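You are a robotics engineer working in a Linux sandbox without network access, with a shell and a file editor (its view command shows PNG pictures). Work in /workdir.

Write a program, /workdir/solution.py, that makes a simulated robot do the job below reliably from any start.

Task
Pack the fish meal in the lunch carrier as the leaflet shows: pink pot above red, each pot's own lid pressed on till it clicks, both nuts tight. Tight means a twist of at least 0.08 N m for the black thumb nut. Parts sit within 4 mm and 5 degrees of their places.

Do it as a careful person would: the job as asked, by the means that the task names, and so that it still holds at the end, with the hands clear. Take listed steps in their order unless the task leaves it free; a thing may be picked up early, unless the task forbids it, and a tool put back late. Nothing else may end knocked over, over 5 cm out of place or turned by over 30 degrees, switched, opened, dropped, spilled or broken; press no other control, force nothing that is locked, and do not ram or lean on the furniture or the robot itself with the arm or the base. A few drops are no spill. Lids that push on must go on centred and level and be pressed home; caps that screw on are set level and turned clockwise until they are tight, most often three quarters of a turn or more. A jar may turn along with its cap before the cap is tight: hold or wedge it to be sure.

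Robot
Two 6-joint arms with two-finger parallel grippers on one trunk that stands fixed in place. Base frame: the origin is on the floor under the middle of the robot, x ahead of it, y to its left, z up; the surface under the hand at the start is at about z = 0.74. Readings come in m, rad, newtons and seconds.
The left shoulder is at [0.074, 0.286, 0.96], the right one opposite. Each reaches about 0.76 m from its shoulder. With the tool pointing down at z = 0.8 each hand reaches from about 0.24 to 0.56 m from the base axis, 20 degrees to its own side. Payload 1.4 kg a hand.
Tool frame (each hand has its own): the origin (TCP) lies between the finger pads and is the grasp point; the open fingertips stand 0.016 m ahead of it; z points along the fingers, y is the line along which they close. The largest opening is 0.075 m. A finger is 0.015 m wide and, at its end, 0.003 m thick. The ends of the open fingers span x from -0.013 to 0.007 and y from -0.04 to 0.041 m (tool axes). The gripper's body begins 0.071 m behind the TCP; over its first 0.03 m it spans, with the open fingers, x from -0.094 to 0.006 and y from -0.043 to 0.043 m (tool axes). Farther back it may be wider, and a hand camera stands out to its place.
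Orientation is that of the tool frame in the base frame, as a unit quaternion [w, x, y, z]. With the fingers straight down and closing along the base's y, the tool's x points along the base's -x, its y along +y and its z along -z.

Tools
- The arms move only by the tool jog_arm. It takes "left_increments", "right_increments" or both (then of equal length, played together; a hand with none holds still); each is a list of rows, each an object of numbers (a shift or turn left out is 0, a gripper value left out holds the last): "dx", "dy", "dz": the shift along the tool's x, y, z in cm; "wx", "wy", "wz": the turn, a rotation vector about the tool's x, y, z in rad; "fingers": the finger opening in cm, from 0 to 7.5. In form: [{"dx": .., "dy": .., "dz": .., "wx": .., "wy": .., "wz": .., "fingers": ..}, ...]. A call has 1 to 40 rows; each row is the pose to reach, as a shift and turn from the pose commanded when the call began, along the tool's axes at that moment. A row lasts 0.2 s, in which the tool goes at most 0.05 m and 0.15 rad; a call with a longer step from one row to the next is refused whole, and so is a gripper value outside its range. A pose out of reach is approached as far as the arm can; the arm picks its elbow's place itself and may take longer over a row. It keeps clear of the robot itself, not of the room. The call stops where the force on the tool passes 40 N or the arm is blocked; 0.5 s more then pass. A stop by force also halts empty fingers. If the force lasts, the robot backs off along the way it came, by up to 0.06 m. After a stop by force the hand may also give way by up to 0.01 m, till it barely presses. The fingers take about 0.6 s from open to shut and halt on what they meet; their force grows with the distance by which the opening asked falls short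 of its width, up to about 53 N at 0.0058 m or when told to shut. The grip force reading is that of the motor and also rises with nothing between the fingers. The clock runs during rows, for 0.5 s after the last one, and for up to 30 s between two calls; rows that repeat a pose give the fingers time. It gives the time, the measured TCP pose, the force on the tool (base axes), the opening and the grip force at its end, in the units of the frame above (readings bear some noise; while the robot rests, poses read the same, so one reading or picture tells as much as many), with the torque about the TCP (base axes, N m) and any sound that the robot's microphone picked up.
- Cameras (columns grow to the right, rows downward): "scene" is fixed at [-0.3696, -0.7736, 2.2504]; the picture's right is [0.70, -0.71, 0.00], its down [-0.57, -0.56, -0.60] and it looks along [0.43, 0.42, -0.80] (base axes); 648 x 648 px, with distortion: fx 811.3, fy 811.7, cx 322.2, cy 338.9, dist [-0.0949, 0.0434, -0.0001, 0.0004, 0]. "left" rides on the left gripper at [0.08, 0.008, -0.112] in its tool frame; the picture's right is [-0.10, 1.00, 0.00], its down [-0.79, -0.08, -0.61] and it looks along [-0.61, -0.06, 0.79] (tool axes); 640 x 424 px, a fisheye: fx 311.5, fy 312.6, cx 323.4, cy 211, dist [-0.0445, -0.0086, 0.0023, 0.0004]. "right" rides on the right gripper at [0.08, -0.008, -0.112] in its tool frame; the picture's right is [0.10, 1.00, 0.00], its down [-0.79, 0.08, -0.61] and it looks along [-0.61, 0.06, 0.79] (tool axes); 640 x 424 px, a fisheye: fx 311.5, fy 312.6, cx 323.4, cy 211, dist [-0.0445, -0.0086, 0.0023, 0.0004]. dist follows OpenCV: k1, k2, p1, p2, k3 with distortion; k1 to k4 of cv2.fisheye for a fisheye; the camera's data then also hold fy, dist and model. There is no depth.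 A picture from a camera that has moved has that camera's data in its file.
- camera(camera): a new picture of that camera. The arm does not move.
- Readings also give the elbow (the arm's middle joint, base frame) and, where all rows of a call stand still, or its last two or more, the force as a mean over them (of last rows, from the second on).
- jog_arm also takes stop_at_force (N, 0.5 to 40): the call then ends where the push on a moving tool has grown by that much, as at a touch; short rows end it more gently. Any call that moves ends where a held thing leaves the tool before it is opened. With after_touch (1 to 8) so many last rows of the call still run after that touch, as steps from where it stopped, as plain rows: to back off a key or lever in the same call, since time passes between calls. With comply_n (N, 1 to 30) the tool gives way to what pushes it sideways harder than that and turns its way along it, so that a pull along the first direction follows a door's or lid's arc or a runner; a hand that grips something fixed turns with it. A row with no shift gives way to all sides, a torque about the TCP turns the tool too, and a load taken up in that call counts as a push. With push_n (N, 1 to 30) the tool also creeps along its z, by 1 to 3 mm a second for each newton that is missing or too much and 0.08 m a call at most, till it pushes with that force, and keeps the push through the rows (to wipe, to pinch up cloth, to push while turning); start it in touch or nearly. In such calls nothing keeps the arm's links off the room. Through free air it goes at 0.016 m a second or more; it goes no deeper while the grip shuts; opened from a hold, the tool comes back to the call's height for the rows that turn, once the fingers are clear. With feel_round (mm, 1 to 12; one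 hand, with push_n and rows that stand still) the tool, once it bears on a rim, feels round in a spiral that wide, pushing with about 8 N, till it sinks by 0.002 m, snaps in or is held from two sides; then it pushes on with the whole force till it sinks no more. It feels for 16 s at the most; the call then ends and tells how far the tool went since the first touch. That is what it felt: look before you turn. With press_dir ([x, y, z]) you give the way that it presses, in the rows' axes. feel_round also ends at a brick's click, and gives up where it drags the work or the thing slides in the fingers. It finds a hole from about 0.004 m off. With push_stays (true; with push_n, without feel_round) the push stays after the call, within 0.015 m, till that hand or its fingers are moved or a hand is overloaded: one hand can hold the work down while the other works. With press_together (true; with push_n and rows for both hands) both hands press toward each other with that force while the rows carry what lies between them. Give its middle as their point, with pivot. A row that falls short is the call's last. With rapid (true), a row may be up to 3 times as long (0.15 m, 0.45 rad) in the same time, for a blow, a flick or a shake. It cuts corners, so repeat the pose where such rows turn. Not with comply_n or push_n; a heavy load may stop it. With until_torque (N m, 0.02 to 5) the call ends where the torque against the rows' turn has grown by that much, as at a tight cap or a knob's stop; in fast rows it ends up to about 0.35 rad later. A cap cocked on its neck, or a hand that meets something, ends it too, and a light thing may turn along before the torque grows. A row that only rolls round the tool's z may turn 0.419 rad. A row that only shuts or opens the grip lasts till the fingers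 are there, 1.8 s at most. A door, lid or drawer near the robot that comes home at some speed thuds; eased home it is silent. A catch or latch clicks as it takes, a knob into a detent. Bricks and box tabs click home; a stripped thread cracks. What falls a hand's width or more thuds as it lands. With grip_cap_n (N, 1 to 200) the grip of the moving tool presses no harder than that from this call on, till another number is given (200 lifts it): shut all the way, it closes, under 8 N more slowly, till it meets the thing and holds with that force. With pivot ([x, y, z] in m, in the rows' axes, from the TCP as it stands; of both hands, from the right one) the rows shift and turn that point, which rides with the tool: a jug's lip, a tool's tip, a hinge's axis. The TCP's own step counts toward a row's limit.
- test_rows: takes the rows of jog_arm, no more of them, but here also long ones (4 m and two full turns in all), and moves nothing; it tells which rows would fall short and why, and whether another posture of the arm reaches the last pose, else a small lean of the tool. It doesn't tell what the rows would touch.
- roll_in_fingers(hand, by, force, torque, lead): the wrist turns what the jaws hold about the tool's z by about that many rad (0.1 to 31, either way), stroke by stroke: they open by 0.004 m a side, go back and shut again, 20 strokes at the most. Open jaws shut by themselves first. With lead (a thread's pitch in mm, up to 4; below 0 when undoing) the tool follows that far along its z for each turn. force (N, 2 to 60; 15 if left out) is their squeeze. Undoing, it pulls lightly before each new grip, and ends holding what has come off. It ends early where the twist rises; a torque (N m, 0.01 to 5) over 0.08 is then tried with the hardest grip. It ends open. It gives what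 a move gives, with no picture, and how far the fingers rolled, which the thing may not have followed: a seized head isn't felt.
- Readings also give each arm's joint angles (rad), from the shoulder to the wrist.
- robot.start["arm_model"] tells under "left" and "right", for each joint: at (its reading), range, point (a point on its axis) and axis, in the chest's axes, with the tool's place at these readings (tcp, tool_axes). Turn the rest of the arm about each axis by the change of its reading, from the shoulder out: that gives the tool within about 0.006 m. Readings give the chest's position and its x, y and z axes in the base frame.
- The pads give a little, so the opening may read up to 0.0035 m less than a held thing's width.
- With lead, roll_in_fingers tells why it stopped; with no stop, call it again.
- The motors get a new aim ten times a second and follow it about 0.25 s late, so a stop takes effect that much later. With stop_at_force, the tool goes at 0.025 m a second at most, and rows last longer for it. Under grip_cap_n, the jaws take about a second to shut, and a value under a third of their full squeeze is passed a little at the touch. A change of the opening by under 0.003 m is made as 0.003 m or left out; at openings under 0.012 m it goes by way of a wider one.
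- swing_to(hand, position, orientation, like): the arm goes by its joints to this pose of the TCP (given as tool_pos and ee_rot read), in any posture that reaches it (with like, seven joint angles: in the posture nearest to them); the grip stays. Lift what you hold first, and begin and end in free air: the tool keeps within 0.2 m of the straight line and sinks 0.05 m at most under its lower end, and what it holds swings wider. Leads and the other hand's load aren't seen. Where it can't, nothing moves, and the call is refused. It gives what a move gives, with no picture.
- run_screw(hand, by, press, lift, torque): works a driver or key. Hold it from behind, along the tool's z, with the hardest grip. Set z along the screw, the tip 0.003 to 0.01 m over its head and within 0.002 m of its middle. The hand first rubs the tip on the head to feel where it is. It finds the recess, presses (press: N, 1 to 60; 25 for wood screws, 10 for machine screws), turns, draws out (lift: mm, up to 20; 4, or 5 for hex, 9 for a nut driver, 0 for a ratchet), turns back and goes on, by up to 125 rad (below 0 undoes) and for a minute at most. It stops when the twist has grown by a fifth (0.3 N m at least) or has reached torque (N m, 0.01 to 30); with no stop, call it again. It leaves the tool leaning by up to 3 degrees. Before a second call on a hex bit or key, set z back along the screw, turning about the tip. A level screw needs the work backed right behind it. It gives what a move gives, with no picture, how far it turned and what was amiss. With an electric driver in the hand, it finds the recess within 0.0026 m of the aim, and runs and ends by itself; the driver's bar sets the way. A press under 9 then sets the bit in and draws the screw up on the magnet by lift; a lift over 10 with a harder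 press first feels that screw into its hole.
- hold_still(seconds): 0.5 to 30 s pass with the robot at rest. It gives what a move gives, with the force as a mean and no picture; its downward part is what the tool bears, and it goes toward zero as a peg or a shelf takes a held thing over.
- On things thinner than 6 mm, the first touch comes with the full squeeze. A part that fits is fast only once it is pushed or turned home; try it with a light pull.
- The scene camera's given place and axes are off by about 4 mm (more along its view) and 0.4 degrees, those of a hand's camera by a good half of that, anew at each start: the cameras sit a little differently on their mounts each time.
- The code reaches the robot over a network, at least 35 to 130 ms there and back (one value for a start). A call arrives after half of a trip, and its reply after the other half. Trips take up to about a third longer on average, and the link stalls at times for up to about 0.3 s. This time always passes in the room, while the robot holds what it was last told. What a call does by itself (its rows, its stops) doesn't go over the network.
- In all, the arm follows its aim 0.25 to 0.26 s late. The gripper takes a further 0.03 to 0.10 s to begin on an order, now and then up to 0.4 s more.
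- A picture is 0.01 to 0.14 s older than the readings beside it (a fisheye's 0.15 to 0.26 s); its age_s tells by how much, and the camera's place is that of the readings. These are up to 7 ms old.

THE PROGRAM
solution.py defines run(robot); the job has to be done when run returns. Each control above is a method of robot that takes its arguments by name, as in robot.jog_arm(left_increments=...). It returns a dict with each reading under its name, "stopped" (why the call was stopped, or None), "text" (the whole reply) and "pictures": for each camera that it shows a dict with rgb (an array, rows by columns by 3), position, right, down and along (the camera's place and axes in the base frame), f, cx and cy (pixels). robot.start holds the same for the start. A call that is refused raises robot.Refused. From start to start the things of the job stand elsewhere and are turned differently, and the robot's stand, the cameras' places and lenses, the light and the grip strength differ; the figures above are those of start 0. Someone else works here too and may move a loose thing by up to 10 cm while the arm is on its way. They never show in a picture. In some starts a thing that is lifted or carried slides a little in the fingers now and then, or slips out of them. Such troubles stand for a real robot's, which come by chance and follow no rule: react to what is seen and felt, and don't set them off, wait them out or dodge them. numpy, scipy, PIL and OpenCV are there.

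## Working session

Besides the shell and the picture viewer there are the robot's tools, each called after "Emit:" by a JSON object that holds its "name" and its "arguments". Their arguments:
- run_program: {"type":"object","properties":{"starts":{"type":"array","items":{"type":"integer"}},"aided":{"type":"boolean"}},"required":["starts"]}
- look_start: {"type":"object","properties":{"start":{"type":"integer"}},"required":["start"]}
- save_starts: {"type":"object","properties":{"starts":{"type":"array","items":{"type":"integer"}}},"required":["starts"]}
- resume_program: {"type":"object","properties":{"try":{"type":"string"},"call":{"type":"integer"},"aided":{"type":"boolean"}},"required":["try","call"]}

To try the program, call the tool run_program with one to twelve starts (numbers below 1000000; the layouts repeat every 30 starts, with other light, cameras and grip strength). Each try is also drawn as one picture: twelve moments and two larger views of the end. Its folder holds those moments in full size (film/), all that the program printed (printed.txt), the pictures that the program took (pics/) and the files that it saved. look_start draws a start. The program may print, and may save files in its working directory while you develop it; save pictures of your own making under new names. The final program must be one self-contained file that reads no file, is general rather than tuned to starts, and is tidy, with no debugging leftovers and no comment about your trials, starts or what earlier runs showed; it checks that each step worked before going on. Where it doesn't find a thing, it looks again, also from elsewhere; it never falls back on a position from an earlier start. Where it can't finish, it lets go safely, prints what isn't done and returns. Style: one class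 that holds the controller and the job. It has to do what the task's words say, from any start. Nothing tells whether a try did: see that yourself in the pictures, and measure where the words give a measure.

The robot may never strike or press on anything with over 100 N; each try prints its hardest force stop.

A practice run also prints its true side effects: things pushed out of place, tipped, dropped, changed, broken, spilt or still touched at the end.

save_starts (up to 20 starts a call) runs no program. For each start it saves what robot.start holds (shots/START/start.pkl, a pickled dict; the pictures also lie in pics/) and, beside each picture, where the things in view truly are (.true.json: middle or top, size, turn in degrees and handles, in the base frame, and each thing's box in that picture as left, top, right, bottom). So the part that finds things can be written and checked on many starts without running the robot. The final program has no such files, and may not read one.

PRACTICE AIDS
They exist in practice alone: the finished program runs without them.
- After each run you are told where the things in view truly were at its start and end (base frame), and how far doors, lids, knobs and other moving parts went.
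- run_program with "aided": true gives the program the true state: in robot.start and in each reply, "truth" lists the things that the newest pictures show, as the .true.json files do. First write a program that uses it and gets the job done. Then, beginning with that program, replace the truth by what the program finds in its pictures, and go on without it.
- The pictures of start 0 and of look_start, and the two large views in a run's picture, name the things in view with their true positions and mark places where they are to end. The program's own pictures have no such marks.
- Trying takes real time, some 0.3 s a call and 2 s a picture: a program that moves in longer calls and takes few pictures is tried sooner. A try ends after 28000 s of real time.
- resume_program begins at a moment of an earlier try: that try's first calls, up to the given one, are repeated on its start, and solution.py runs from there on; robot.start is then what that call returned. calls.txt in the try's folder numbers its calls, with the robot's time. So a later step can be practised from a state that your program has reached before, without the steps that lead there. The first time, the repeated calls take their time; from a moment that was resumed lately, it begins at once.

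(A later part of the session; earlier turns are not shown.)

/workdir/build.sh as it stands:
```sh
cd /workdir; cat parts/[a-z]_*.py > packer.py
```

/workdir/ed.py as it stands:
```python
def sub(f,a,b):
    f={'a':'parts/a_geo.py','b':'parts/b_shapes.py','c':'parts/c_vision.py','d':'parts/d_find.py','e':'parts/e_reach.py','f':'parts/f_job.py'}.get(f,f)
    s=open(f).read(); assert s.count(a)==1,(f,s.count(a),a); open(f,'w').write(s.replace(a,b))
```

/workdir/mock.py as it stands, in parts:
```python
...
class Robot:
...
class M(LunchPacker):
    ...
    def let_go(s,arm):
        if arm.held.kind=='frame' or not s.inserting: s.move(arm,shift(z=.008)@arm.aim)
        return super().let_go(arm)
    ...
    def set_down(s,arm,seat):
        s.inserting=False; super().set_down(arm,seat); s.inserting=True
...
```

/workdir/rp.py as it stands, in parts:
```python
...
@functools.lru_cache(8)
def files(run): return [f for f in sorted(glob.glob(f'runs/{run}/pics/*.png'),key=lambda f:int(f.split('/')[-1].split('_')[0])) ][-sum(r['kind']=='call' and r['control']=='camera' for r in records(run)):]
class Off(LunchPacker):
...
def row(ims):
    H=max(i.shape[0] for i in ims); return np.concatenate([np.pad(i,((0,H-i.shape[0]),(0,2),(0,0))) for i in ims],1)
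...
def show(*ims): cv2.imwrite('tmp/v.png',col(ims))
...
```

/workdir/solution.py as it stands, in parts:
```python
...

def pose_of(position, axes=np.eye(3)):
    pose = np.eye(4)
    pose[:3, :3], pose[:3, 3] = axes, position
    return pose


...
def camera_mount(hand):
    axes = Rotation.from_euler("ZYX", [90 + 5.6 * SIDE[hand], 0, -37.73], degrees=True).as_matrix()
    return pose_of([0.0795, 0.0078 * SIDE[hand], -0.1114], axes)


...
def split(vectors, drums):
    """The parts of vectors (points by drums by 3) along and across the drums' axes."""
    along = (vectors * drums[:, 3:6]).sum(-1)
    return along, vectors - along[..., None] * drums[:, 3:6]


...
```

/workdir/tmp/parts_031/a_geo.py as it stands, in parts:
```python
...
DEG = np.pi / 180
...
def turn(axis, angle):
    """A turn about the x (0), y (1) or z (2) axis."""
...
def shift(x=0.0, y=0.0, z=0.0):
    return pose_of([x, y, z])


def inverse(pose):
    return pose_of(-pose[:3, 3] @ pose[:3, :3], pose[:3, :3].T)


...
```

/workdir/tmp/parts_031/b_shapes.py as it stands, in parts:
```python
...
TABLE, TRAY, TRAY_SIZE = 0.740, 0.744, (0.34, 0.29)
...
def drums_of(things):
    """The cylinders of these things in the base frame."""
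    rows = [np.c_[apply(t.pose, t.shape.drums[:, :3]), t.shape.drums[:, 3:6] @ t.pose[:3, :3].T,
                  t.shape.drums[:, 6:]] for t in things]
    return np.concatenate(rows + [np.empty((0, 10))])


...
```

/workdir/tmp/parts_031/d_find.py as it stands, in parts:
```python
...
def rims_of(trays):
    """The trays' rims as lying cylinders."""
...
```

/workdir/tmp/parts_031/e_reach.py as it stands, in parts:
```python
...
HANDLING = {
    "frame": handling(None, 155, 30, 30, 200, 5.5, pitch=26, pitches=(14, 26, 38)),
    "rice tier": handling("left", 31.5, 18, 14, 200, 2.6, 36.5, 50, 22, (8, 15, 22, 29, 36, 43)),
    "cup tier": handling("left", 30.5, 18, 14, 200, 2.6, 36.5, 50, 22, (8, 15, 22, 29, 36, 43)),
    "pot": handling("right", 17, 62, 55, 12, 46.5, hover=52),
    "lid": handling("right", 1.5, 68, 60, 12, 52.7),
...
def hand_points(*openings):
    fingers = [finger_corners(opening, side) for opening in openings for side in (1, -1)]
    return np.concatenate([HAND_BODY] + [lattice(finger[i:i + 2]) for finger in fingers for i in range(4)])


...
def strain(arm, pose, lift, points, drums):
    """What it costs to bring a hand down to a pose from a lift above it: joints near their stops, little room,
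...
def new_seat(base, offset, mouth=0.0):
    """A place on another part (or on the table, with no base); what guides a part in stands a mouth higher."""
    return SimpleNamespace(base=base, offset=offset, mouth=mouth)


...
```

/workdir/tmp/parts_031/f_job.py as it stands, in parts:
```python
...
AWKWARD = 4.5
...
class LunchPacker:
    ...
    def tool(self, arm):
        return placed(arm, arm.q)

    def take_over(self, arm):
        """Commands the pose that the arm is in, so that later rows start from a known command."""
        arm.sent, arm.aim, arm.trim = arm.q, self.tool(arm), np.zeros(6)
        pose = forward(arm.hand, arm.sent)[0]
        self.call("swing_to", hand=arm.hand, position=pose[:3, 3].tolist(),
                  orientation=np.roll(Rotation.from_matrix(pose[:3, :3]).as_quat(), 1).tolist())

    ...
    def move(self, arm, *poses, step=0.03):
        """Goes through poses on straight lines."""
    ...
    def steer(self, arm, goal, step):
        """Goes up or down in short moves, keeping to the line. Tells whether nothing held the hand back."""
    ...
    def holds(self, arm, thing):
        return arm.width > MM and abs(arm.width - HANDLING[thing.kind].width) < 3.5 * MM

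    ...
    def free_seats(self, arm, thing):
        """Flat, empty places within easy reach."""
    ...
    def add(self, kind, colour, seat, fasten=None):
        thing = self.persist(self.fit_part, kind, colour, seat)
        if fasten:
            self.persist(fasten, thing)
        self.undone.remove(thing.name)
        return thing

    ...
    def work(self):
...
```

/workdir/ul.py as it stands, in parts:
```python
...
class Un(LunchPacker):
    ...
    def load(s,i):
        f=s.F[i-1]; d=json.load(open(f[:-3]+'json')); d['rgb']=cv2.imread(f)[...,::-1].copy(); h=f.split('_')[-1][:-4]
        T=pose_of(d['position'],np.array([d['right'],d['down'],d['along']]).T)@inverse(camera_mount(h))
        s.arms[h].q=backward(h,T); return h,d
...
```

```bash
cd /workdir; ls shots | tr '\n' ' '; cat > p1.py <<'E'
from ed import sub
sub('e','''        if kind == "nut" and packing:
''','''        if kind in ("pot", "lid") and packing:
            # With the hand laid flatter than this, the tier's wall hides the part from the camera.
            cost += max(pitch - 40 * DEG, 0) / DEG
        if kind == "nut" and packing:
''')
sub('f','''    def recover(self, arm):
        """Frees a hand after a step went wrong: it puts back what it holds, or opens and rises."""
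        thing = arm.held
        self.take_over(arm)
        if thing and self.holds(arm, thing):
            self.set_down(arm, new_seat(None, thing.home))
            return
        if thing:
''','''    def resting_seat(self, arm, attempt):
        """A place for the held part: at first the one it came from, if that is handy, else a free one."""
        thing = arm.held
        drums = np.r_[drums_of([other for other in self.things if other is not thing]), rims_of(self.trays)]
        points = hand_points(HANDLING[thing.kind].parting)

        def cost(pose):
            return strain(arm, pose @ inverse(arm.grasp), 0.02, points, drums)

        poses = [thing.home]
        if attempt or cost(thing.home) > AWKWARD:
            poses += [seat.offset @ turn(2, angle * DEG)
                      for seat in self.free_seats(arm, thing) for angle in range(0, 360, 10)]
        return new_seat(None, min(poses[bool(attempt):] or poses, key=cost))

    def recover(self, arm, attempt):
        """Frees a hand after a step went wrong: it sets down what it holds, at the last attempt right where it
        is, or else opens and rises."""
        thing = arm.held
        self.take_over(arm)
        if thing and self.holds(arm, thing):
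            if attempt < RESCUES - 1:
                self.set_down(arm, self.resting_seat(arm, attempt))
            else:
                self.steer(arm, shift(z=TABLE - 0.009 - (arm.aim @ arm.grasp)[2, 3]) @ arm.aim, 0.006)
                self.let_go(arm).lost = True
            return
        if thing:
''')
sub('f','''        for _ in range(3):
            try:
                return self.recover(self.active)
''','''        for attempt in range(RESCUES):
            try:
                return self.recover(self.active, attempt)
''')
sub('f','ATTEMPTS = 7\n','ATTEMPTS, RESCUES = 7, 4\n')
E
python3 p1.py && sh build.sh && python3 t60.py; (python3 mock.py 2 > tmp/m2.txt 2>&1 &) ; python3 mock.py 7 > tmp/m7.txt 2>&1; sleep 3; cat tmp/m2.txt tmp/m7.txt
```

```text
0 1 10 11 12 13 14 15 16 17 18 19 2 20 21 22 23 24 25 26 27 28 29 3 4 5 6 7 8 9 unused ['__init__']
unread fields {None, 'identity'}
long [] longest funcs [(28, 'pick'), (28, 'press_lid'), (29, 'plan'), (33, 'search'), (37, 'curves_of'), (46, 'tighten_nut')]
start 2
  frame        left [ 0.55 -0.02]  cost 0.8 pitch  38 hd  -62 ->  -17  room 20 20 slack 0.82 0.80 0.1s
  frame       right [ 0.55 -0.02]  cost 0.0 pitch  26 hd   13 ->   58  room 20 20 slack 0.66 0.88 0.1s
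  rice tier    left [0.56 0.38]  cost 0.2 pitch  22 hd  -26 ->  -27  room 20 17 slack 0.65 1.06 0.3s
  cup tier     left [0.4  0.38]  cost 0.2 pitch  22 hd  -16 ->  -17  room 20 13 slack 1.03 1.08 0.3s
  yellow pot  right [ 0.76 -0.26]  none 0.0s
  yellow pot  right [ 0.76 -0.26] FETCH none 0.0s
  yellow pot  right [ 0.76 -0.26] FETCH cost 4.2 pitch  51 hd    8 ->  -22  room 13 13 slack 0.22 0.64 0.2s
  red pot     right [ 0.61 -0.3 ] FETCH cost 0.2 pitch  21 hd   40 ->  -20  room 12 20 slack 0.55 1.16 0.7s
  yellow pot  right [ 0.76 -0.26]  none 0.0s
  yellow pot  right [ 0.76 -0.26] FETCH none 0.0s
  yellow pot  right [ 0.76 -0.26] FETCH cost 4.2 pitch  51 hd    8 ->  -32  room 13 13 slack 0.22 0.44 0.3s
  green pot   right [ 0.61 -0.24] FETCH cost 0.1 pitch  21 hd    5 ->  -25  room 20 18 slack 0.63 0.94 0.8s
  yellow pot  right [ 0.76 -0.26]  cost 15.4 pitch  51 hd    8 ->   43  room 13 10 slack 0.22 0.70 0.2s
  yellow pot  right [ 0.76 -0.26] FETCH cost 4.2 pitch  51 hd    8 ->   -2  room 13 17 slack 0.22 0.37 0.3s
  yellow pot  right [ 0.76 -0.26] FETCH cost 4.2 pitch  51 hd    8 ->   -2  room 13 17 slack 0.22 0.37 0.2s
  yellow pot  right [ 0.42 -0.34]  cost 0.8 pitch  33 hd   -2 ->   43  room 20 10 slack 0.68 1.07 0.9s
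  red pot     right [ 0.48 -0.47]  cost 2.1 pitch   3 hd  -20 ->   43  room 20 8 slack 0.56 0.65 0.9s
  red lid     right [ 0.47 -0.24]  cost 2.7 pitch  15 hd   10 ->   43  room 15 6 slack 1.13 0.92 1.2s
  yellow lid  right [ 0.48 -0.38]  cost 2.9 pitch  21 hd  -84 ->   43  room 12 6 slack 0.75 0.99 0.9s
  cup tier     left [0.56 0.23]  cost 0.1 pitch  22 hd  -16 ->  -17  room 20 20 slack 0.96 0.90 0.3s
  green pot   right [ 0.39 -0.46]  cost 0.8 pitch  33 hd  -25 ->   43  room 15 10 slack 0.69 1.15 0.6s
  pink pot    right [ 0.56 -0.37]  cost 3.2 pitch   9 hd  -10 ->   43  room 13 6 slack 0.52 0.65 0.9s
  pink lid    right [ 0.51 -0.17]  cost 2.9 pitch  15 hd   60 ->   43  room 12 6 slack 0.87 0.76 1.0s
  green lid   right [ 0.51 -0.3 ]  cost 2.4 pitch  21 hd   -0 ->   43  room 20 6 slack 1.21 0.83 0.8s
  cover        left [0.4  0.24]  cost 0.0 pitch  15 hd  -11 ->  -47  room 20 17 slack 0.93 0.63 0.4s
  handle      right [ 0.38 -0.23]  cost 1.5 pitch  -5 hd   90 ->  133  room 20 20 slack 0.73 0.64 0.1s
  black nut   right [ 0.54 -0.22]  cost 1.1 pitch  21 hd   14 ->  113  room 20 10 slack 1.11 0.45 0.7s
  strokes [0.29 0.05] left 18 [ -2. -92.] room 9 slack 0.46
  black nut   right [ 0.63 -0.4 ]  cost 8.7 pitch  33 hd  -62 ->   93  room 3 13 slack 0.41 0.61 0.4s
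  black nut   right [ 0.63 -0.4 ] FETCH cost 8.4 pitch  33 hd  -62 ->  -22  room 3 20 slack 0.41 1.09 0.5s
  black nut   right [ 0.63 -0.4 ] FETCH cost 8.4 pitch  33 hd  -62 ->  -22  room 3 20 slack 0.41 1.09 0.5s
  strokes [ 0.39 -0.05] left 24 [-17. -77.] room 7 slack 0.43
The lunch carrier is packed.
  calls 1473 sim 1933 looks 222 cpu 20
start 7
  frame        left [ 0.52 -0.07]  cost 0.3 pitch  26 hd  -45 ->   -2  room 20 20 slack 0.58 0.79 0.1s
  frame       right [ 0.52 -0.07]  cost 0.0 pitch  26 hd   -0 ->   43  room 20 20 slack 0.76 0.92 0.1s
  rice tier    left [0.56 0.37]  cost 0.2 pitch  22 hd  -28 ->  -27  room 20 17 slack 0.66 1.06 0.3s
  cup tier     left [0.4  0.38]  cost 0.2 pitch  22 hd  -18 ->  -17  room 20 13 slack 1.04 1.08 0.3s
  yellow pot  right [ 0.73 -0.31]  cost 7.5 pitch  45 hd   11 ->   43  room 10 10 slack 0.31 0.82 0.2s
  yellow pot  right [ 0.73 -0.31] FETCH cost 1.5 pitch  51 hd  -29 ->  -39  room 13 13 slack 0.41 0.84 0.5s
  yellow pot  right [ 0.73 -0.31] FETCH cost 1.2 pitch  45 hd    1 ->  -29  room 20 19 slack 0.38 0.83 0.3s
  yellow pot  right [ 0.47 -0.53]  cost 0.8 pitch  33 hd  -29 ->   43  room 20 10 slack 1.18 1.07 0.7s
  red pot     right [ 0.61 -0.32]  cost 7.3 pitch  21 hd   -2 ->   43  room 20 1 slack 0.63 1.07 0.5s
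  red pot     right [ 0.61 -0.32] FETCH cost 0.1 pitch  21 hd   -2 ->  -32  room 20 20 slack 0.63 1.12 1.0s
  red pot     right [ 0.61 -0.32] FETCH cost 0.1 pitch  21 hd   -2 ->  -32  room 20 20 slack 0.63 1.12 0.7s
  red pot     right [ 0.47 -0.53]  cost 2.1 pitch   3 hd  -32 ->   43  room 20 8 slack 0.49 0.65 0.9s
  red lid     right [ 0.45 -0.29]  cost 2.7 pitch  15 hd   -3 ->   43  room 17 6 slack 1.18 0.92 1.3s
  yellow lid  right [ 0.45 -0.43]  cost 2.5 pitch  21 hd  -63 ->   43  room 13 6 slack 1.17 0.99 1.1s
  cup tier     left [0.55 0.23]  cost 0.1 pitch  22 hd  -18 ->  -17  room 20 20 slack 0.97 0.90 0.3s
  green pot   right [ 0.55 -0.3 ]  cost 0.8 pitch  33 hd   -3 ->   43  room 20 10 slack 1.26 1.15 0.7s
  pink pot    right [ 0.54 -0.43]  cost 3.2 pitch   9 hd  -13 ->   43  room 14 6 slack 0.58 0.65 0.9s
  pink lid    right [ 0.5  -0.23]  cost 3.0 pitch  15 hd   57 ->   43  room 11 6 slack 0.93 0.76 0.9s
  green lid   right [ 0.5  -0.36]  cost 2.4 pitch  21 hd  -13 ->   43  room 20 6 slack 1.24 0.83 0.8s
  cover        left [0.39 0.24]  cost 0.0 pitch  15 hd  -13 ->  -47  room 20 17 slack 0.90 0.63 0.4s
  handle      right [ 0.36 -0.28]  cost 1.6 pitch  -5 hd   87 ->  133  room 20 20 slack 0.61 0.64 0.2s
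  black nut   right [ 0.38 -0.45]  cost 3.3 pitch  27 hd  -95 ->   93  room 10 12 slack 0.74 0.53 1.1s
  strokes [ 0.39 -0.05] left 24 [-17. -77.] room 7 slack 0.43
  black nut   right [ 0.6 -0.4]  cost 0.9 pitch  21 hd   -8 ->  113  room 20 11 slack 0.64 0.45 0.4s
  strokes [0.29 0.05] left 18 [ -2. -92.] room 9 slack 0.46
The lunch carrier is packed.
  calls 1448 sim 1910 looks 216 cpu 20
```

```bash
cd /workdir; cat > p2.py <<'E'
from ed import sub
sub('f','''        poses = [thing.home]
        if attempt or cost(thing.home) > AWKWARD:
            poses += [seat.offset @ turn(2, angle * DEG)
                      for seat in self.free_seats(arm, thing) for angle in range(0, 360, 10)]
        return new_seat(None, min(poses[bool(attempt):] or poses, key=cost))
''','''        if attempt == 0 and cost(thing.home) < AWKWARD:
            return new_seat(None, thing.home)
        poses = [seat.offset @ turn(2, angle * DEG)
                 for seat in self.free_seats(arm, thing) for angle in range(0, 360, 10)]
        return new_seat(None, min(thing.home, *poses, key=cost) if poses else thing.home)
''')
sub('f','''        return new_seat(None, min(thing.home, *poses, key=cost) if poses else thing.home)
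''','''        return new_seat(None, min([thing.home] + poses, key=cost))
''')
E
python3 p2.py && sh build.sh && python3 t60.py; cat > t81.py <<'E'
"""mock: every part fails once in the carrier; mode 1: the first set-down fails too; mode 2: all set-downs fail"""
import sys
mode,st=int(sys.argv[1]),int(sys.argv[2])
from mock import *
class N(M):
    failed=set()
    def insert(s,arm,seat):
        super().insert(arm,seat)
        if arm.held.name not in s.failed:
            s.failed.add(arm.held.name); s.move(arm,shift(z=.02)@arm.aim); raise RuntimeError('test '+arm.held.name)
    def resting_seat(s,arm,attempt):
        if mode==1 and attempt==0 or mode==2: raise RuntimeError('test set-down')
        t0=time.time(); seat=super().resting_seat(arm,attempt); t=arm.held
        D=np.r_[drums_of([o for o in s.things if o is not t]),rims_of(s.trays)]
        print('   rest',t.name,'home' if seat.offset is t.home else seat.offset[:3,3].round(3),'cost %.1f'%strain(arm,seat.offset@inverse(arm.grasp),.02,hand_points(HANDLING[t.kind].parting),D),'%.1fs'%(time.time()-t0)); return seat
    def find_again(s,arm,v):
        if mode==2: print('held',[a.held for a in s.arms.values()],'tool',s.tool(s.active)[:3,3].round(3)); raise SystemExit
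r=Robot(st); m=N(r); m.st=st; m.snaps=[]; m.work()
E
(python3 t81.py 0 2 > tmp/m2.txt 2>&1; python3 t81.py 2 2 >> tmp/m2.txt 2>&1) & python3 t81.py 1 15 > tmp/m7.txt 2>&1; wait; grep -v strokes tmp/m2.txt; grep -v -e strokes -e "While freeing.*test" tmp/m7.txt
```

```text
unused ['__init__']
unread fields {None, 'identity'}
long [] longest funcs [(28, 'pick'), (28, 'press_lid'), (29, 'plan'), (33, 'search'), (37, 'curves_of'), (46, 'tighten_nut')]
Trying again: test rice tier
   rest rice tier home cost 0.1 0.0s
Trying again: test cup tier
   rest cup tier home cost 0.1 0.0s
Trying again: test yellow pot
   rest yellow pot home cost 0.0 0.0s
Trying again: test red pot
   rest red pot home cost 0.0 0.0s
Trying again: test red lid
   rest red lid home cost 0.0 0.0s
Trying again: test yellow lid
   rest yellow lid home cost 0.5 0.0s
Trying again: test green pot
   rest green pot home cost 0.0 0.0s
Trying again: test pink pot
   rest pink pot home cost 0.0 0.0s
Trying again: test pink lid
   rest pink lid home cost 0.2 0.0s
Trying again: test green lid
   rest green lid home cost 0.0 0.0s
Trying again: test cover
   rest cover home cost 0.0 0.0s
Trying again: test handle
   rest handle home cost 0.4 0.0s
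Trying again: test black nut
   rest black nut home cost 0.0 0.0s
  black nut   right [ 0.63 -0.4 ]  cost 8.7 pitch  33 hd  -62 ->   93  room 3 13 slack 0.41 0.61 0.4s
  black nut   right [ 0.63 -0.4 ] FETCH cost 8.4 pitch  33 hd  -62 ->  -22  room 3 20 slack 0.41 1.09 0.5s
  black nut   right [ 0.63 -0.4 ] FETCH cost 8.4 pitch  33 hd  -62 ->  -22  room 3 20 slack 0.41 1.09 0.5s
The lunch carrier is packed.
Trying again: test rice tier
While freeing the left hand: test set-down
While freeing the left hand: test set-down
While freeing the left hand: test set-down
held [None, None] tool [0.36 0.06 0.82]
Trying again: test rice tier
   rest rice tier home cost 0.2 0.0s
Trying again: test cup tier
   rest cup tier home cost 0.2 0.0s
Trying again: test yellow pot
   rest yellow pot [ 0.34 -0.13  0.74] cost 0.0 0.4s
Trying again: test red pot
   rest red pot [ 0.34 -0.19  0.74] cost 0.0 0.5s
Trying again: test red lid
   rest red lid [ 0.35 -0.17  0.74] cost 0.0 0.4s
Trying again: test yellow lid
   rest yellow lid [ 0.35 -0.17  0.74] cost 0.0 0.4s
Trying again: test green pot
   rest green pot [ 0.35 -0.17  0.74] cost 0.0 0.4s
Trying again: test pink pot
   rest pink pot [ 0.35 -0.17  0.74] cost 0.0 0.5s
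Trying again: test pink lid
   rest pink lid [ 0.41 -0.14  0.74] cost 0.0 0.5s
Trying again: test green lid
   rest green lid [ 0.38 -0.14  0.74] cost 0.0 0.5s
Trying again: test cover
   rest cover [0.36 0.37 0.74] cost 0.0 0.1s
Trying again: test handle
   rest handle [ 0.4  -0.16  0.74] cost 0.0 0.4s
  black nut   right [ 0.3  -0.35]  cost 4.3 pitch  27 hd  -98 ->   93  room 8 12 slack 0.38 0.53 1.1s
Trying again: test black nut
   rest black nut [ 0.41 -0.13  0.74] cost 0.0 0.5s
The lunch carrier is packed.
```

```bash
cd /workdir; cp packer.py solution.py; cp solution.py tmp/solution_032.py; rm -rf tmp/parts_032; cp -r parts tmp/parts_032; python3 -c "import solution; print(solution.run)"; diff tmp/solution_031.py solution.py
```

```text
<function run at 0x7fa323e5a2a0>
867a868,870
>         if kind in ("pot", "lid") and packing:
>             # With the hand laid flatter than this, the tier's wall hides the part from the camera.
>             cost += max(pitch - 40 * DEG, 0) / DEG
1045c1048
< ATTEMPTS = 7
---
> ATTEMPTS, RESCUES = 7, 4
1491,1492c1494,1511
<     def recover(self, arm):
<         """Frees a hand after a step went wrong: it puts back what it holds, or opens and rises."""
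---
>     def resting_seat(self, arm, attempt):
>         """A place for the held part: at first the one it came from, if that is handy, else a free one."""
>         thing = arm.held
>         drums = np.r_[drums_of([other for other in self.things if other is not thing]), rims_of(self.trays)]
>         points = hand_points(HANDLING[thing.kind].parting)
> 
>         def cost(pose):
>             return strain(arm, pose @ inverse(arm.grasp), 0.02, points, drums)
> 
>         if attempt == 0 and cost(thing.home) < AWKWARD:
>             return new_seat(None, thing.home)
>         poses = [seat.offset @ turn(2, angle * DEG)
>                  for seat in self.free_seats(arm, thing) for angle in range(0, 360, 10)]
>         return new_seat(None, min([thing.home] + poses, key=cost))
> 
>     def recover(self, arm, attempt):
>         """Frees a hand after a step went wrong: it sets down what it holds, at the last attempt right where it
>         is, or else opens and rises."""
1496c1515,1519
<             self.set_down(arm, new_seat(None, thing.home))
---
>             if attempt < RESCUES - 1:
>                 self.set_down(arm, self.resting_seat(arm, attempt))
>             else:
>                 self.steer(arm, shift(z=TABLE - 0.009 - (arm.aim @ arm.grasp)[2, 3]) @ arm.aim, 0.006)
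>                 self.let_go(arm).lost = True
1518c1541
<         for _ in range(3):
---
>         for attempt in range(RESCUES):
1520c1543
<                 return self.recover(self.active)
---
>                 return self.recover(self.active, attempt)
```

Emit:
{"name": "run_program", "arguments": {"starts": [122,127,101,104,105,107,110,113,116,119]}}

```text
start 122: the program ran to its end; ended at 2148 s after 1884 calls; force stops 0; side effects: none; picture: runs/032_start122/film.png
truly, at the start (base frame, m): carrier frame middle [0.548, -0.025, 0.833], turned 88.0 degrees; rice tier middle [0.558, 0.376, 0.769], turned -46.0 degrees; cup tier middle [0.555, 0.234, 0.769], turned -46.0 degrees; cup tier middle [0.398, 0.379, 0.769], turned -46.0 degrees; red dip pot middle [0.607, -0.303, 0.76], turned -90.0 degrees; yellow dip pot middle [0.76, -0.256, 0.756], turned -172.0 degrees; pink dip pot middle [0.562, -0.369, 0.76], turned -90.0 degrees; green dip pot middle [0.609, -0.238, 0.76], turned -5.0 degrees; round carrier cover middle [0.395, 0.237, 0.754], turned -91.0 degrees; carrier handle middle [0.377, -0.23, 0.765], turned -90.0 degrees; red dip lid middle [0.467, -0.236, 0.749], turned -90.0 degrees; yellow dip lid middle [0.48, -0.383, 0.749], turned -134.0 degrees; pink dip lid middle [0.512, -0.17, 0.749], turned -90.0 degrees; green dip lid middle [0.512, -0.303, 0.749], turned -90.0 degrees; black thumb nut middle [0.633, -0.399, 0.751], turned 118.0 degrees; black thumb nut middle [0.539, -0.224, 0.751], turned 174.0 degrees
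truly, at the end (base frame, m): carrier frame middle [0.334, -0.001, 0.833], turned 118.0 degrees; rice tier middle [0.335, -0.001, 0.773], turned -62.0 degrees; cup tier middle [0.334, 0.0, 0.865], turned -62.0 degrees; cup tier middle [0.334, 0.0, 0.819], turned -62.0 degrees; round carrier cover middle [0.334, 0.0, 0.896], turned -149.0 degrees; carrier handle middle [0.334, -0.001, 0.928], turned -62.0 degrees; black thumb nut middle [0.367, -0.064, 0.919], turned -104.0 degrees; black thumb nut middle [0.3, 0.063, 0.919], turned -122.0 degrees; left lunch tray middle [0.476, 0.306, 0.745], turned -91.0 degrees; right lunch tray middle [0.492, -0.27, 0.745], turned -90.0 degrees
Trying again: the cover is not where it was
The lunch carrier is packed.

start 127: the program ran to its end; ended at 2000 s after 1643 calls; force stops 0; side effects: none; picture: runs/032_start127/film.png
truly, at the start (base frame, m): carrier frame middle [0.516, -0.067, 0.833], turned -90.0 degrees; rice tier middle [0.556, 0.371, 0.769], turned -48.0 degrees; cup tier middle [0.549, 0.229, 0.769], turned -48.0 degrees; cup tier middle [0.396, 0.378, 0.769], turned -48.0 degrees; red dip pot middle [0.612, -0.321, 0.76], turned 168.0 degrees; yellow dip pot middle [0.733, -0.313, 0.756], turned -139.0 degrees; pink dip pot middle [0.542, -0.431, 0.76], turned -93.0 degrees; green dip pot middle [0.548, -0.299, 0.76], turned -93.0 degrees; round carrier cover middle [0.389, 0.237, 0.754], turned -93.0 degrees; carrier handle middle [0.364, -0.283, 0.765], turned -93.0 degrees; red dip lid middle [0.453, -0.294, 0.749], turned -93.0 degrees; yellow dip lid middle [0.447, -0.427, 0.749], turned -93.0 degrees; pink dip lid middle [0.501, -0.23, 0.749], turned -93.0 degrees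; green dip lid middle [0.495, -0.363, 0.749], turned -93.0 degrees; black thumb nut middle [0.385, -0.451, 0.751], turned -55.0 degrees; black thumb nut middle [0.603, -0.402, 0.751], turned 32.0 degrees
truly, at the end (base frame, m): carrier frame middle [0.348, -0.001, 0.833], turned -73.0 degrees; rice tier middle [0.349, -0.001, 0.773], turned -73.0 degrees; cup tier middle [0.348, 0.0, 0.865], turned -73.0 degrees; cup tier middle [0.348, 0.0, 0.819], turned -73.0 degrees; round carrier cover middle [0.347, 0.0, 0.896], turned -156.0 degrees; carrier handle middle [0.347, -0.001, 0.928], turned -73.0 degrees; black thumb nut middle [0.327, 0.068, 0.919], turned 119.0 degrees; black thumb nut middle [0.369, -0.07, 0.919], turned 120.0 degrees; left lunch tray middle [0.473, 0.304, 0.745], turned -93.0 degrees; right lunch tray middle [0.477, -0.329, 0.745], turned -93.0 degrees
Trying again: stopped in row 8 (right hand): the held thing left the tool; the commanded pose is now the measured one
The lunch carrier is packed.

start 101: the program ran to its end; ended at 2239 s after 2102 calls; force stops 0; side effects: none; picture: runs/032_start101/film.png
truly, at the start (base frame, m): carrier frame middle [0.518, -0.113, 0.833], turned -81.0 degrees; rice tier middle [0.508, 0.237, 0.769], turned -48.0 degrees; cup tier middle [0.501, 0.095, 0.769], turned -48.0 degrees; cup tier middle [0.348, 0.245, 0.769], turned -48.0 degrees; red dip pot middle [0.541, -0.415, 0.76], turned -89.0 degrees; yellow dip pot middle [0.663, -0.423, 0.756], turned 103.0 degrees; pink dip pot middle [0.497, -0.482, 0.76], turned -89.0 degrees; green dip pot middle [0.494, -0.349, 0.76], turned -89.0 degrees; round carrier cover middle [0.341, 0.103, 0.754], turned -93.0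 degrees; carrier handle middle [0.309, -0.347, 0.765], turned -89.0 degrees; red dip lid middle [0.399, -0.352, 0.749], turned -89.0 degrees; yellow dip lid middle [0.37, -0.47, 0.749], turned 102.0 degrees; pink dip lid middle [0.442, -0.284, 0.749], turned -89.0 degrees; green dip lid middle [0.446, -0.417, 0.749], turned -89.0 degrees; black thumb nut middle [0.274, -0.482, 0.751], turned -165.0 degrees; black thumb nut middle [0.552, -0.465, 0.751], turned 89.0 degrees
truly, at the end (base frame, m): carrier frame middle [0.327, -0.063, 0.833], turned -57.0 degrees; rice tier middle [0.328, -0.063, 0.773], turned -57.0 degrees; cup tier middle [0.327, -0.062, 0.865], turned -57.0 degrees; cup tier middle [0.327, -0.063, 0.819], turned -56.0 degrees; round carrier cover middle [0.327, -0.061, 0.896], turned -120.0 degrees; carrier handle middle [0.327, -0.063, 0.928], turned 124.0 degrees; black thumb nut middle [0.287, -0.003, 0.919], turned -122.0 degrees; black thumb nut middle [0.366, -0.123, 0.919], turned 82.0 degrees; right lunch tray middle [0.425, -0.385, 0.745], turned -89.0 degrees; left lunch tray middle [0.425, 0.17, 0.745], turned -93.0 degrees
Trying again: the green pot is not where it was
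Trying again: the handle does not go in
Trying again: the handle does not sit in its place
The lunch carrier is packed.

start 104: the program ran to its end; ended at 2422 s after 2170 calls; force stops 0; side effects: none; picture: runs/032_start104/film.png
truly, at the start (base frame, m): carrier frame middle [0.411, -0.109, 0.833], turned -177.0 degrees; rice tier middle [0.472, 0.322, 0.769], turned -49.0 degrees; cup tier middle [0.462, 0.18, 0.769], turned -49.0 degrees; cup tier middle [0.313, 0.333, 0.769], turned -49.0 degrees; red dip pot middle [0.528, -0.466, 0.76], turned 14.0 degrees; yellow dip pot middle [0.615, -0.334, 0.756], turned 44.0 degrees; pink dip pot middle [0.462, -0.469, 0.76], turned -90.0 degrees; green dip pot middle [0.503, -0.35, 0.76], turned 8.0 degrees; round carrier cover middle [0.302, 0.192, 0.754], turned -94.0 degrees; carrier handle middle [0.277, -0.33, 0.765], turned -90.0 degrees; red dip lid middle [0.367, -0.336, 0.749], turned -90.0 degrees; yellow dip lid middle [0.367, -0.469, 0.749], turned -90.0 degrees; pink dip lid middle [0.412, -0.27, 0.749], turned -90.0 degrees; green dip lid middle [0.412, -0.403, 0.749], turned -90.0 degrees; black thumb nut middle [0.309, -0.47, 0.751], turned -90.0 degrees; black thumb nut middle [0.262, -0.501, 0.752], turned -9.0 degrees
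truly, at the end (base frame, m): carrier frame middle [0.349, 0.007, 0.833], turned 115.0 degrees; rice tier middle [0.35, 0.007, 0.773], turned -64.0 degrees; cup tier middle [0.35, 0.007, 0.865], turned -64.0 degrees; cup tier middle [0.35, 0.007, 0.819], turned -64.0 degrees; round carrier cover middle [0.35, 0.008, 0.896], turned -117.0 degrees; carrier handle middle [0.349, 0.009, 0.928], turned 116.0 degrees; black thumb nut middle [0.318, 0.072, 0.919], turned 48.0 degrees; black thumb nut middle [0.38, -0.058, 0.919], turned 143.0 degrees; left lunch tray middle [0.387, 0.257, 0.745], turned -94.0 degrees; right lunch tray middle [0.392, -0.37, 0.745], turned -90.0 degrees
Trying again: the handle does not go in
The lunch carrier is packed.

start 105: the program ran to its end; ended at 1981 s after 1633 calls; force stops 0; side effects: none; picture: runs/032_start105/film.png
truly, at the start (base frame, m): carrier frame middle [0.501, 0.069, 0.833], turned -119.0 degrees; rice tier middle [0.509, 0.497, 0.769], turned -40.0 degrees; cup tier middle [0.521, 0.356, 0.769], turned -40.0 degrees; cup tier middle [0.349, 0.484, 0.769], turned -40.0 degrees; red dip pot middle [0.546, -0.26, 0.76], turned -91.0 degrees; yellow dip pot middle [0.74, -0.233, 0.756], turned -176.0 degrees; pink dip pot middle [0.501, -0.326, 0.76], turned -91.0 degrees; green dip pot middle [0.502, -0.193, 0.76], turned -90.0 degrees; round carrier cover middle [0.361, 0.342, 0.754], turned -85.0 degrees; carrier handle middle [0.281, -0.179, 0.765], turned -94.0 degrees; red dip lid middle [0.407, -0.192, 0.749], turned -91.0 degrees; yellow dip lid middle [0.406, -0.325, 0.749], turned -91.0 degrees; pink dip lid middle [0.453, -0.126, 0.749], turned -90.0 degrees; green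 dip lid middle [0.451, -0.259, 0.749], turned -91.0 degrees; black thumb nut middle [0.367, -0.253, 0.751], turned 156.0 degrees; black thumb nut middle [0.299, -0.354, 0.752], turned 12.0 degrees
truly, at the end (base frame, m): carrier frame middle [0.346, 0.018, 0.833], turned -65.0 degrees; rice tier middle [0.346, 0.018, 0.773], turned -65.0 degrees; cup tier middle [0.347, 0.019, 0.865], turned -65.0 degrees; cup tier middle [0.347, 0.019, 0.819], turned -65.0 degrees; round carrier cover middle [0.347, 0.018, 0.896], turned -161.0 degrees; carrier handle middle [0.346, 0.018, 0.928], turned -65.0 degrees; black thumb nut middle [0.376, -0.047, 0.919], turned -131.0 degrees; black thumb nut middle [0.316, 0.083, 0.919], turned -172.0 degrees; right lunch tray middle [0.432, -0.226, 0.745], turned -90.0 degrees; left lunch tray middle [0.435, 0.42, 0.745], turned -85.0 degrees
Trying again: the fingers don't get down round the yellow pot
The lunch carrier is packed.

start 107: the program ran to its end; ended at 1990 s after 1687 calls; force stops 0; side effects: none; picture: runs/032_start107/film.png
truly, at the start (base frame, m): carrier frame middle [0.522, 0.062, 0.833], turned -130.0 degrees; rice tier middle [0.572, 0.429, 0.769], turned -47.0 degrees; cup tier middle [0.566, 0.287, 0.769], turned -47.0 degrees; cup tier middle [0.412, 0.436, 0.769], turned -47.0 degrees; red dip pot middle [0.596, -0.245, 0.76], turned -90.0 degrees; yellow dip pot middle [0.595, -0.112, 0.76], turned -90.0 degrees; pink dip pot middle [0.607, -0.312, 0.76], turned -24.0 degrees; green dip pot middle [0.551, -0.179, 0.76], turned -90.0 degrees; round carrier cover middle [0.406, 0.294, 0.754], turned -92.0 degrees; carrier handle middle [0.393, -0.17, 0.765],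 turned -97.0 degrees; red dip lid middle [0.456, -0.18, 0.749], turned -90.0 degrees; yellow dip lid middle [0.457, -0.313, 0.749], turned -90.0 degrees; pink dip lid middle [0.5, -0.113, 0.749], turned -90.0 degrees; green dip lid middle [0.501, -0.246, 0.749], turned -90.0 degrees; black thumb nut middle [0.634, -0.189, 0.751], turned 68.0 degrees; black thumb nut middle [0.327, -0.172, 0.751], turned -119.0 degrees
truly, at the end (base frame, m): carrier frame middle [0.334, 0.007, 0.833], turned -59.0 degrees; rice tier middle [0.335, 0.007, 0.773], turned -59.0 degrees; cup tier middle [0.334, 0.008, 0.865], turned -59.0 degrees; cup tier middle [0.334, 0.008, 0.819], turned -59.0 degrees; round carrier cover middle [0.335, 0.009, 0.896], turned -151.0 degrees; carrier handle middle [0.334, 0.008, 0.928], turned -59.0 degrees; black thumb nut middle [0.37, -0.055, 0.919], turned 142.0 degrees; black thumb nut middle [0.297, 0.069, 0.919], turned -32.0 degrees; left lunch tray middle [0.489, 0.362, 0.745], turned -92.0 degrees; right lunch tray middle [0.481, -0.213, 0.745], turned -89.0 degrees
Trying again: the cover is not where it was
The lunch carrier is packed.

start 110: the program ran to its end; ended at 2018 s after 1739 calls; force stops 0; side effects: none; picture: runs/032_start110/film.png
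truly, at the start (base frame, m): carrier frame middle [0.424, -0.062, 0.833], turned 95.0 degrees; rice tier middle [0.454, 0.371, 0.769], turned -41.0 degrees; cup tier middle [0.463, 0.229, 0.769], turned -41.0 degrees; cup tier middle [0.294, 0.36, 0.769], turned -41.0 degrees; red dip pot middle [0.515, -0.302, 0.76], turned 177.0 degrees; yellow dip pot middle [0.496, -0.234, 0.76], turned -92.0 degrees; pink dip pot middle [0.444, -0.432, 0.76], turned -92.0 degrees; green dip pot middle [0.449, -0.299, 0.76], turned -92.0 degrees; round carrier cover middle [0.304, 0.218, 0.754], turned -86.0 degrees; carrier handle middle [0.264, -0.286, 0.765], turned -92.0 degrees; red dip lid middle [0.354, -0.296, 0.749], turned -92.0 degrees; yellow dip lid middle [0.315, -0.44, 0.749], turned -27.0 degrees; pink dip lid middle [0.401, -0.231, 0.749], turned -92.0 degrees; green dip lid middle [0.396, -0.364, 0.749], turned -92.0 degrees; black thumb nut middle [0.321, -0.361, 0.751], turned -176.0 degrees; black thumb nut middle [0.239, -0.425, 0.751], turned -92.0 degrees
truly, at the end (base frame, m): carrier frame middle [0.344, -0.006, 0.833], turned 119.0 degrees; rice tier middle [0.345, -0.006, 0.773], turned -61.0 degrees; cup tier middle [0.345, -0.005, 0.865], turned -61.0 degrees; cup tier middle [0.345, -0.005, 0.819], turned -61.0 degrees; round carrier cover middle [0.346, -0.006, 0.896], turned -117.0 degrees; carrier handle middle [0.345, -0.006, 0.928], turned -61.0 degrees; black thumb nut middle [0.31, 0.057, 0.919], turned -57.0 degrees; black thumb nut middle [0.379, -0.069, 0.919], turned -2.0 degrees; left lunch tray middle [0.379, 0.294, 0.745], turned -86.0 degrees; right lunch tray middle [0.377, -0.33, 0.745], turned -92.0 degrees
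Trying again: the pink lid is not where it was
The lunch carrier is packed.

start 113: the program ran to its end; ended at 2086 s after 1773 calls; force stops 0; side effects: none; picture: runs/032_start113/film.png
truly, at the start (base frame, m): carrier frame middle [0.482, -0.001, 0.833], turned -104.0 degrees; rice tier middle [0.512, 0.413, 0.769], turned -45.0 degrees; cup tier middle [0.512, 0.271, 0.769], turned -45.0 degrees; cup tier middle [0.352, 0.412, 0.769], turned -45.0 degrees; red dip pot middle [0.545, -0.311, 0.76], turned -92.0 degrees; yellow dip pot middle [0.667, -0.283, 0.756], turned -17.0 degrees; pink dip pot middle [0.497, -0.376, 0.76], turned -92.0 degrees; green dip pot middle [0.503, -0.243, 0.76], turned -92.0 degrees; round carrier cover middle [0.352, 0.27, 0.754], turned -90.0 degrees; carrier handle middle [0.318, -0.229, 0.765], turned -92.0 degrees; red dip lid middle [0.408, -0.239, 0.749], turned -92.0 degrees; yellow dip lid middle [0.403, -0.372, 0.749], turned -92.0 degrees; pink dip lid middle [0.456, -0.174, 0.749], turned -92.0 degrees; green dip lid middle [0.45, -0.307, 0.749], turned -92.0 degrees; black thumb nut middle [0.345, -0.37, 0.751], turned -92.0 degrees; black thumb nut middle [0.284, -0.351, 0.751], turned 137.0 degrees
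truly, at the end (base frame, m): carrier frame middle [0.347, 0.001, 0.833], turned -61.0 degrees; rice tier middle [0.348, 0.0, 0.773], turned -61.0 degrees; cup tier middle [0.348, 0.002, 0.865], turned -61.0 degrees; cup tier middle [0.348, 0.001, 0.819], turned -61.0 degrees; round carrier cover middle [0.347, 0.002, 0.896], turned -152.0 degrees; carrier handle middle [0.348, 0.0, 0.928], turned 119.0 degrees; black thumb nut middle [0.382, -0.063, 0.919], turned -50.0 degrees; black thumb nut middle [0.313, 0.064, 0.919], turned -124.0 degrees; right lunch tray middle [0.432, -0.273, 0.745], turned -92.0 degrees; left lunch tray middle [0.432, 0.342, 0.745], turned -90.0 degrees
The lunch carrier is packed.

start 116: the program ran to its end; ended at 2013 s after 1715 calls; force stops 0; side effects: none; picture: runs/032_start116/film.png
truly, at the start (base frame, m): carrier frame middle [0.488, -0.101, 0.833], turned -61.0 degrees; rice tier middle [0.516, 0.329, 0.769], turned -45.0 degrees; cup tier middle [0.515, 0.187, 0.769], turned -45.0 degrees; cup tier middle [0.356, 0.329, 0.769], turned -45.0 degrees; red dip pot middle [0.551, -0.405, 0.76], turned -87.0 degrees; yellow dip pot middle [0.544, -0.272, 0.76], turned -87.0 degrees; pink dip pot middle [0.509, -0.473, 0.76], turned -87.0 degrees; green dip pot middle [0.58, -0.48, 0.76], turned 133.0 degrees; round carrier cover middle [0.355, 0.187, 0.754], turned -90.0 degrees; carrier handle middle [0.317, -0.343, 0.765], turned -87.0 degrees; red dip lid middle [0.408, -0.345, 0.749], turned -87.0 degrees; yellow dip lid middle [0.414, -0.478, 0.749], turned -87.0 degrees; pink dip lid middle [0.449, -0.276, 0.749], turned -87.0 degrees; green dip lid middle [0.456, -0.409, 0.749],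 turned -87.0 degrees; black thumb nut middle [0.349, -0.462, 0.751], turned 163.0 degrees; black thumb nut middle [0.278, -0.438, 0.752], turned -116.0 degrees
truly, at the end (base frame, m): carrier frame middle [0.344, 0.007, 0.833], turned -48.0 degrees; rice tier middle [0.344, 0.007, 0.773], turned -48.0 degrees; cup tier middle [0.344, 0.008, 0.865], turned -48.0 degrees; cup tier middle [0.344, 0.008, 0.819], turned -48.0 degrees; round carrier cover middle [0.344, 0.009, 0.896], turned -118.0 degrees; carrier handle middle [0.344, 0.008, 0.928], turned -48.0 degrees; black thumb nut middle [0.392, -0.047, 0.919], turned 162.0 degrees; black thumb nut middle [0.296, 0.06, 0.919], turned -54.0 degrees; right lunch tray middle [0.434, -0.377, 0.745], turned -87.0 degrees; left lunch tray middle [0.436, 0.258, 0.745], turned -90.0 degrees
Trying again: the pink lid is not where it was
The lunch carrier is packed.

start 119: the program ran to its end; ended at 1953 s after 1738 calls; force stops 0; side effects: none; picture: runs/032_start119/film.png
truly, at the start (base frame, m): carrier frame middle [0.471, 0.102, 0.833], turned 98.0 degrees; rice tier middle [0.521, 0.463, 0.769], turned -50.0 degrees; cup tier middle [0.509, 0.321, 0.769], turned -50.0 degrees; cup tier middle [0.362, 0.476, 0.769], turned -50.0 degrees; red dip pot middle [0.557, -0.203, 0.76], turned -90.0 degrees; yellow dip pot middle [0.574, -0.055, 0.76], turned 179.0 degrees; pink dip pot middle [0.492, -0.283, 0.76], turned -30.0 degrees; green dip pot middle [0.512, -0.136, 0.76], turned -90.0 degrees; round carrier cover middle [0.35, 0.335, 0.754], turned -95.0 degrees; carrier handle middle [0.327, -0.13, 0.765], turned -90.0 degrees; red dip lid middle [0.417, -0.136,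 0.749], turned -90.0 degrees; yellow dip lid middle [0.417, -0.269, 0.749], turned -90.0 degrees; pink dip lid middle [0.462, -0.07, 0.749], turned -90.0 degrees; green dip lid middle [0.462, -0.203, 0.749], turned -90.0 degrees; black thumb nut middle [0.262, -0.218, 0.75], turned 39.0 degrees; black thumb nut middle [0.337, -0.285, 0.751], turned -60.0 degrees
truly, at the end (base frame, m): carrier frame middle [0.342, 0.076, 0.833], turned 108.0 degrees; rice tier middle [0.342, 0.075, 0.773], turned -71.0 degrees; cup tier middle [0.343, 0.076, 0.865], turned -72.0 degrees; cup tier middle [0.343, 0.076, 0.819], turned -72.0 degrees; round carrier cover middle [0.343, 0.075, 0.896], turned -167.0 degrees; carrier handle middle [0.34, 0.076, 0.928], turned -71.0 degrees; black thumb nut middle [0.364, 0.007, 0.919], turned 101.0 degrees; black thumb nut middle [0.319, 0.144, 0.919], turned 11.0 degrees; left lunch tray middle [0.435, 0.399, 0.745], turned -95.0 degrees; right lunch tray middle [0.442, -0.17, 0.745], turned -90.0 degrees
The lunch carrier is packed.
```

```bash
cd /workdir; cmp solution.py tmp/solution_032.py && echo same; cat > t82.py <<'E'
"""last look at each cup tier before it is covered"""
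import sys,glob,json
from rp import *
ims=[]
for run in sorted(glob.glob('runs/032_start*')):
    F=sorted(glob.glob(f'{run}/pics/*.png'),key=lambda f:int(f.split('/')[-1].split('_')[0]))[3:]
    D=[json.load(open(f[:-3]+'json')) for f in F]; H=[f.split('_')[-1][:-4] for f in F]
    T=[pose_of(d['position'],np.array([d['right'],d['down'],d['along']]).T)@inverse(camera_mount(h)) for d,h in zip(D,H)]
    # the left hand's first look over the carrier with the next tier or the cover, after the right hand has worked there
    near=[i for i in range(16,len(F)-1) if H[i]=='right' and H[i+1]=='left' and T[i][2,3]<.93 and abs(T[i][1,3])<.15 and T[i][0,3]<.42]
    ends=[i for i in near if not any(H[j]=='right' and j in near for j in range(i+1,i+3))]
    picks=[i for i in range(16,len(F)-1) if H[i]=='left' and H[i+1]=='right' and T[i][1,3]<.17 and T[i][2,3]<1.0 and T[i+1][1,3]<-.17]
    out=[]
    for p in picks:
        before=[i for i in near if i<p]
        if before and before[-1] not in out: out.append(before[-1])
    print(run,out)
    for i in out[:2]:
        d=D[i+1]; im=cv2.imread(F[i+1]); c=T[i][:3,3]+T[i][:3,2]*.03-np.array(d['position'])
        v=np.array([d['right'],d['down'],d['along']])@c; r=np.hypot(*v[:2]); u=np.array([323,211])+311*np.arctan2(r,v[2])*v[:2]/r
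        x,y=int(np.clip(u[0],85,555)),int(np.clip(u[1],75,349))
        im=cv2.resize(im[y-75:y+75,x-85:x+85],None,fx=2.3,fy=2.3,interpolation=cv2.INTER_CUBIC); cv2.putText(im,f'{run[14:]}:{i+2}',(3,18),0,.6,(0,255,255),2); ims.append(im)
show(*[row(ims[i:i+4]) for i in range(0,len(ims),4)])
E
timeout 60 python3 t82.py; cp tmp/v.png tmp/v_lids.png; ls runs/032_start122/film; python3 - <<'E'
import cv2,glob,numpy as np
im=cv2.imread('/workdir/runs/032_start122/film.png'); print(im.shape)
E
```

```text
same
runs/032_start101 [140, 241]
runs/032_start104 [138, 244]
runs/032_start105 [134, 224]
runs/032_start107 [126, 222]
runs/032_start110 [126, 233]
runs/032_start113 [142, 234]
runs/032_start116 [130, 233]
runs/032_start119 [216]
runs/032_start122 [152, 262]
runs/032_start127 [144, 230]
00_0s.png
01_50s.png
02_122s.png
03_213s.png
04_334s.png
05_508s.png
06_735s.png
07_906s.png
08_1116s.png
09_1449s.png
10_1783s.png
11_2148s.png
(1000, 1280, 3)
```

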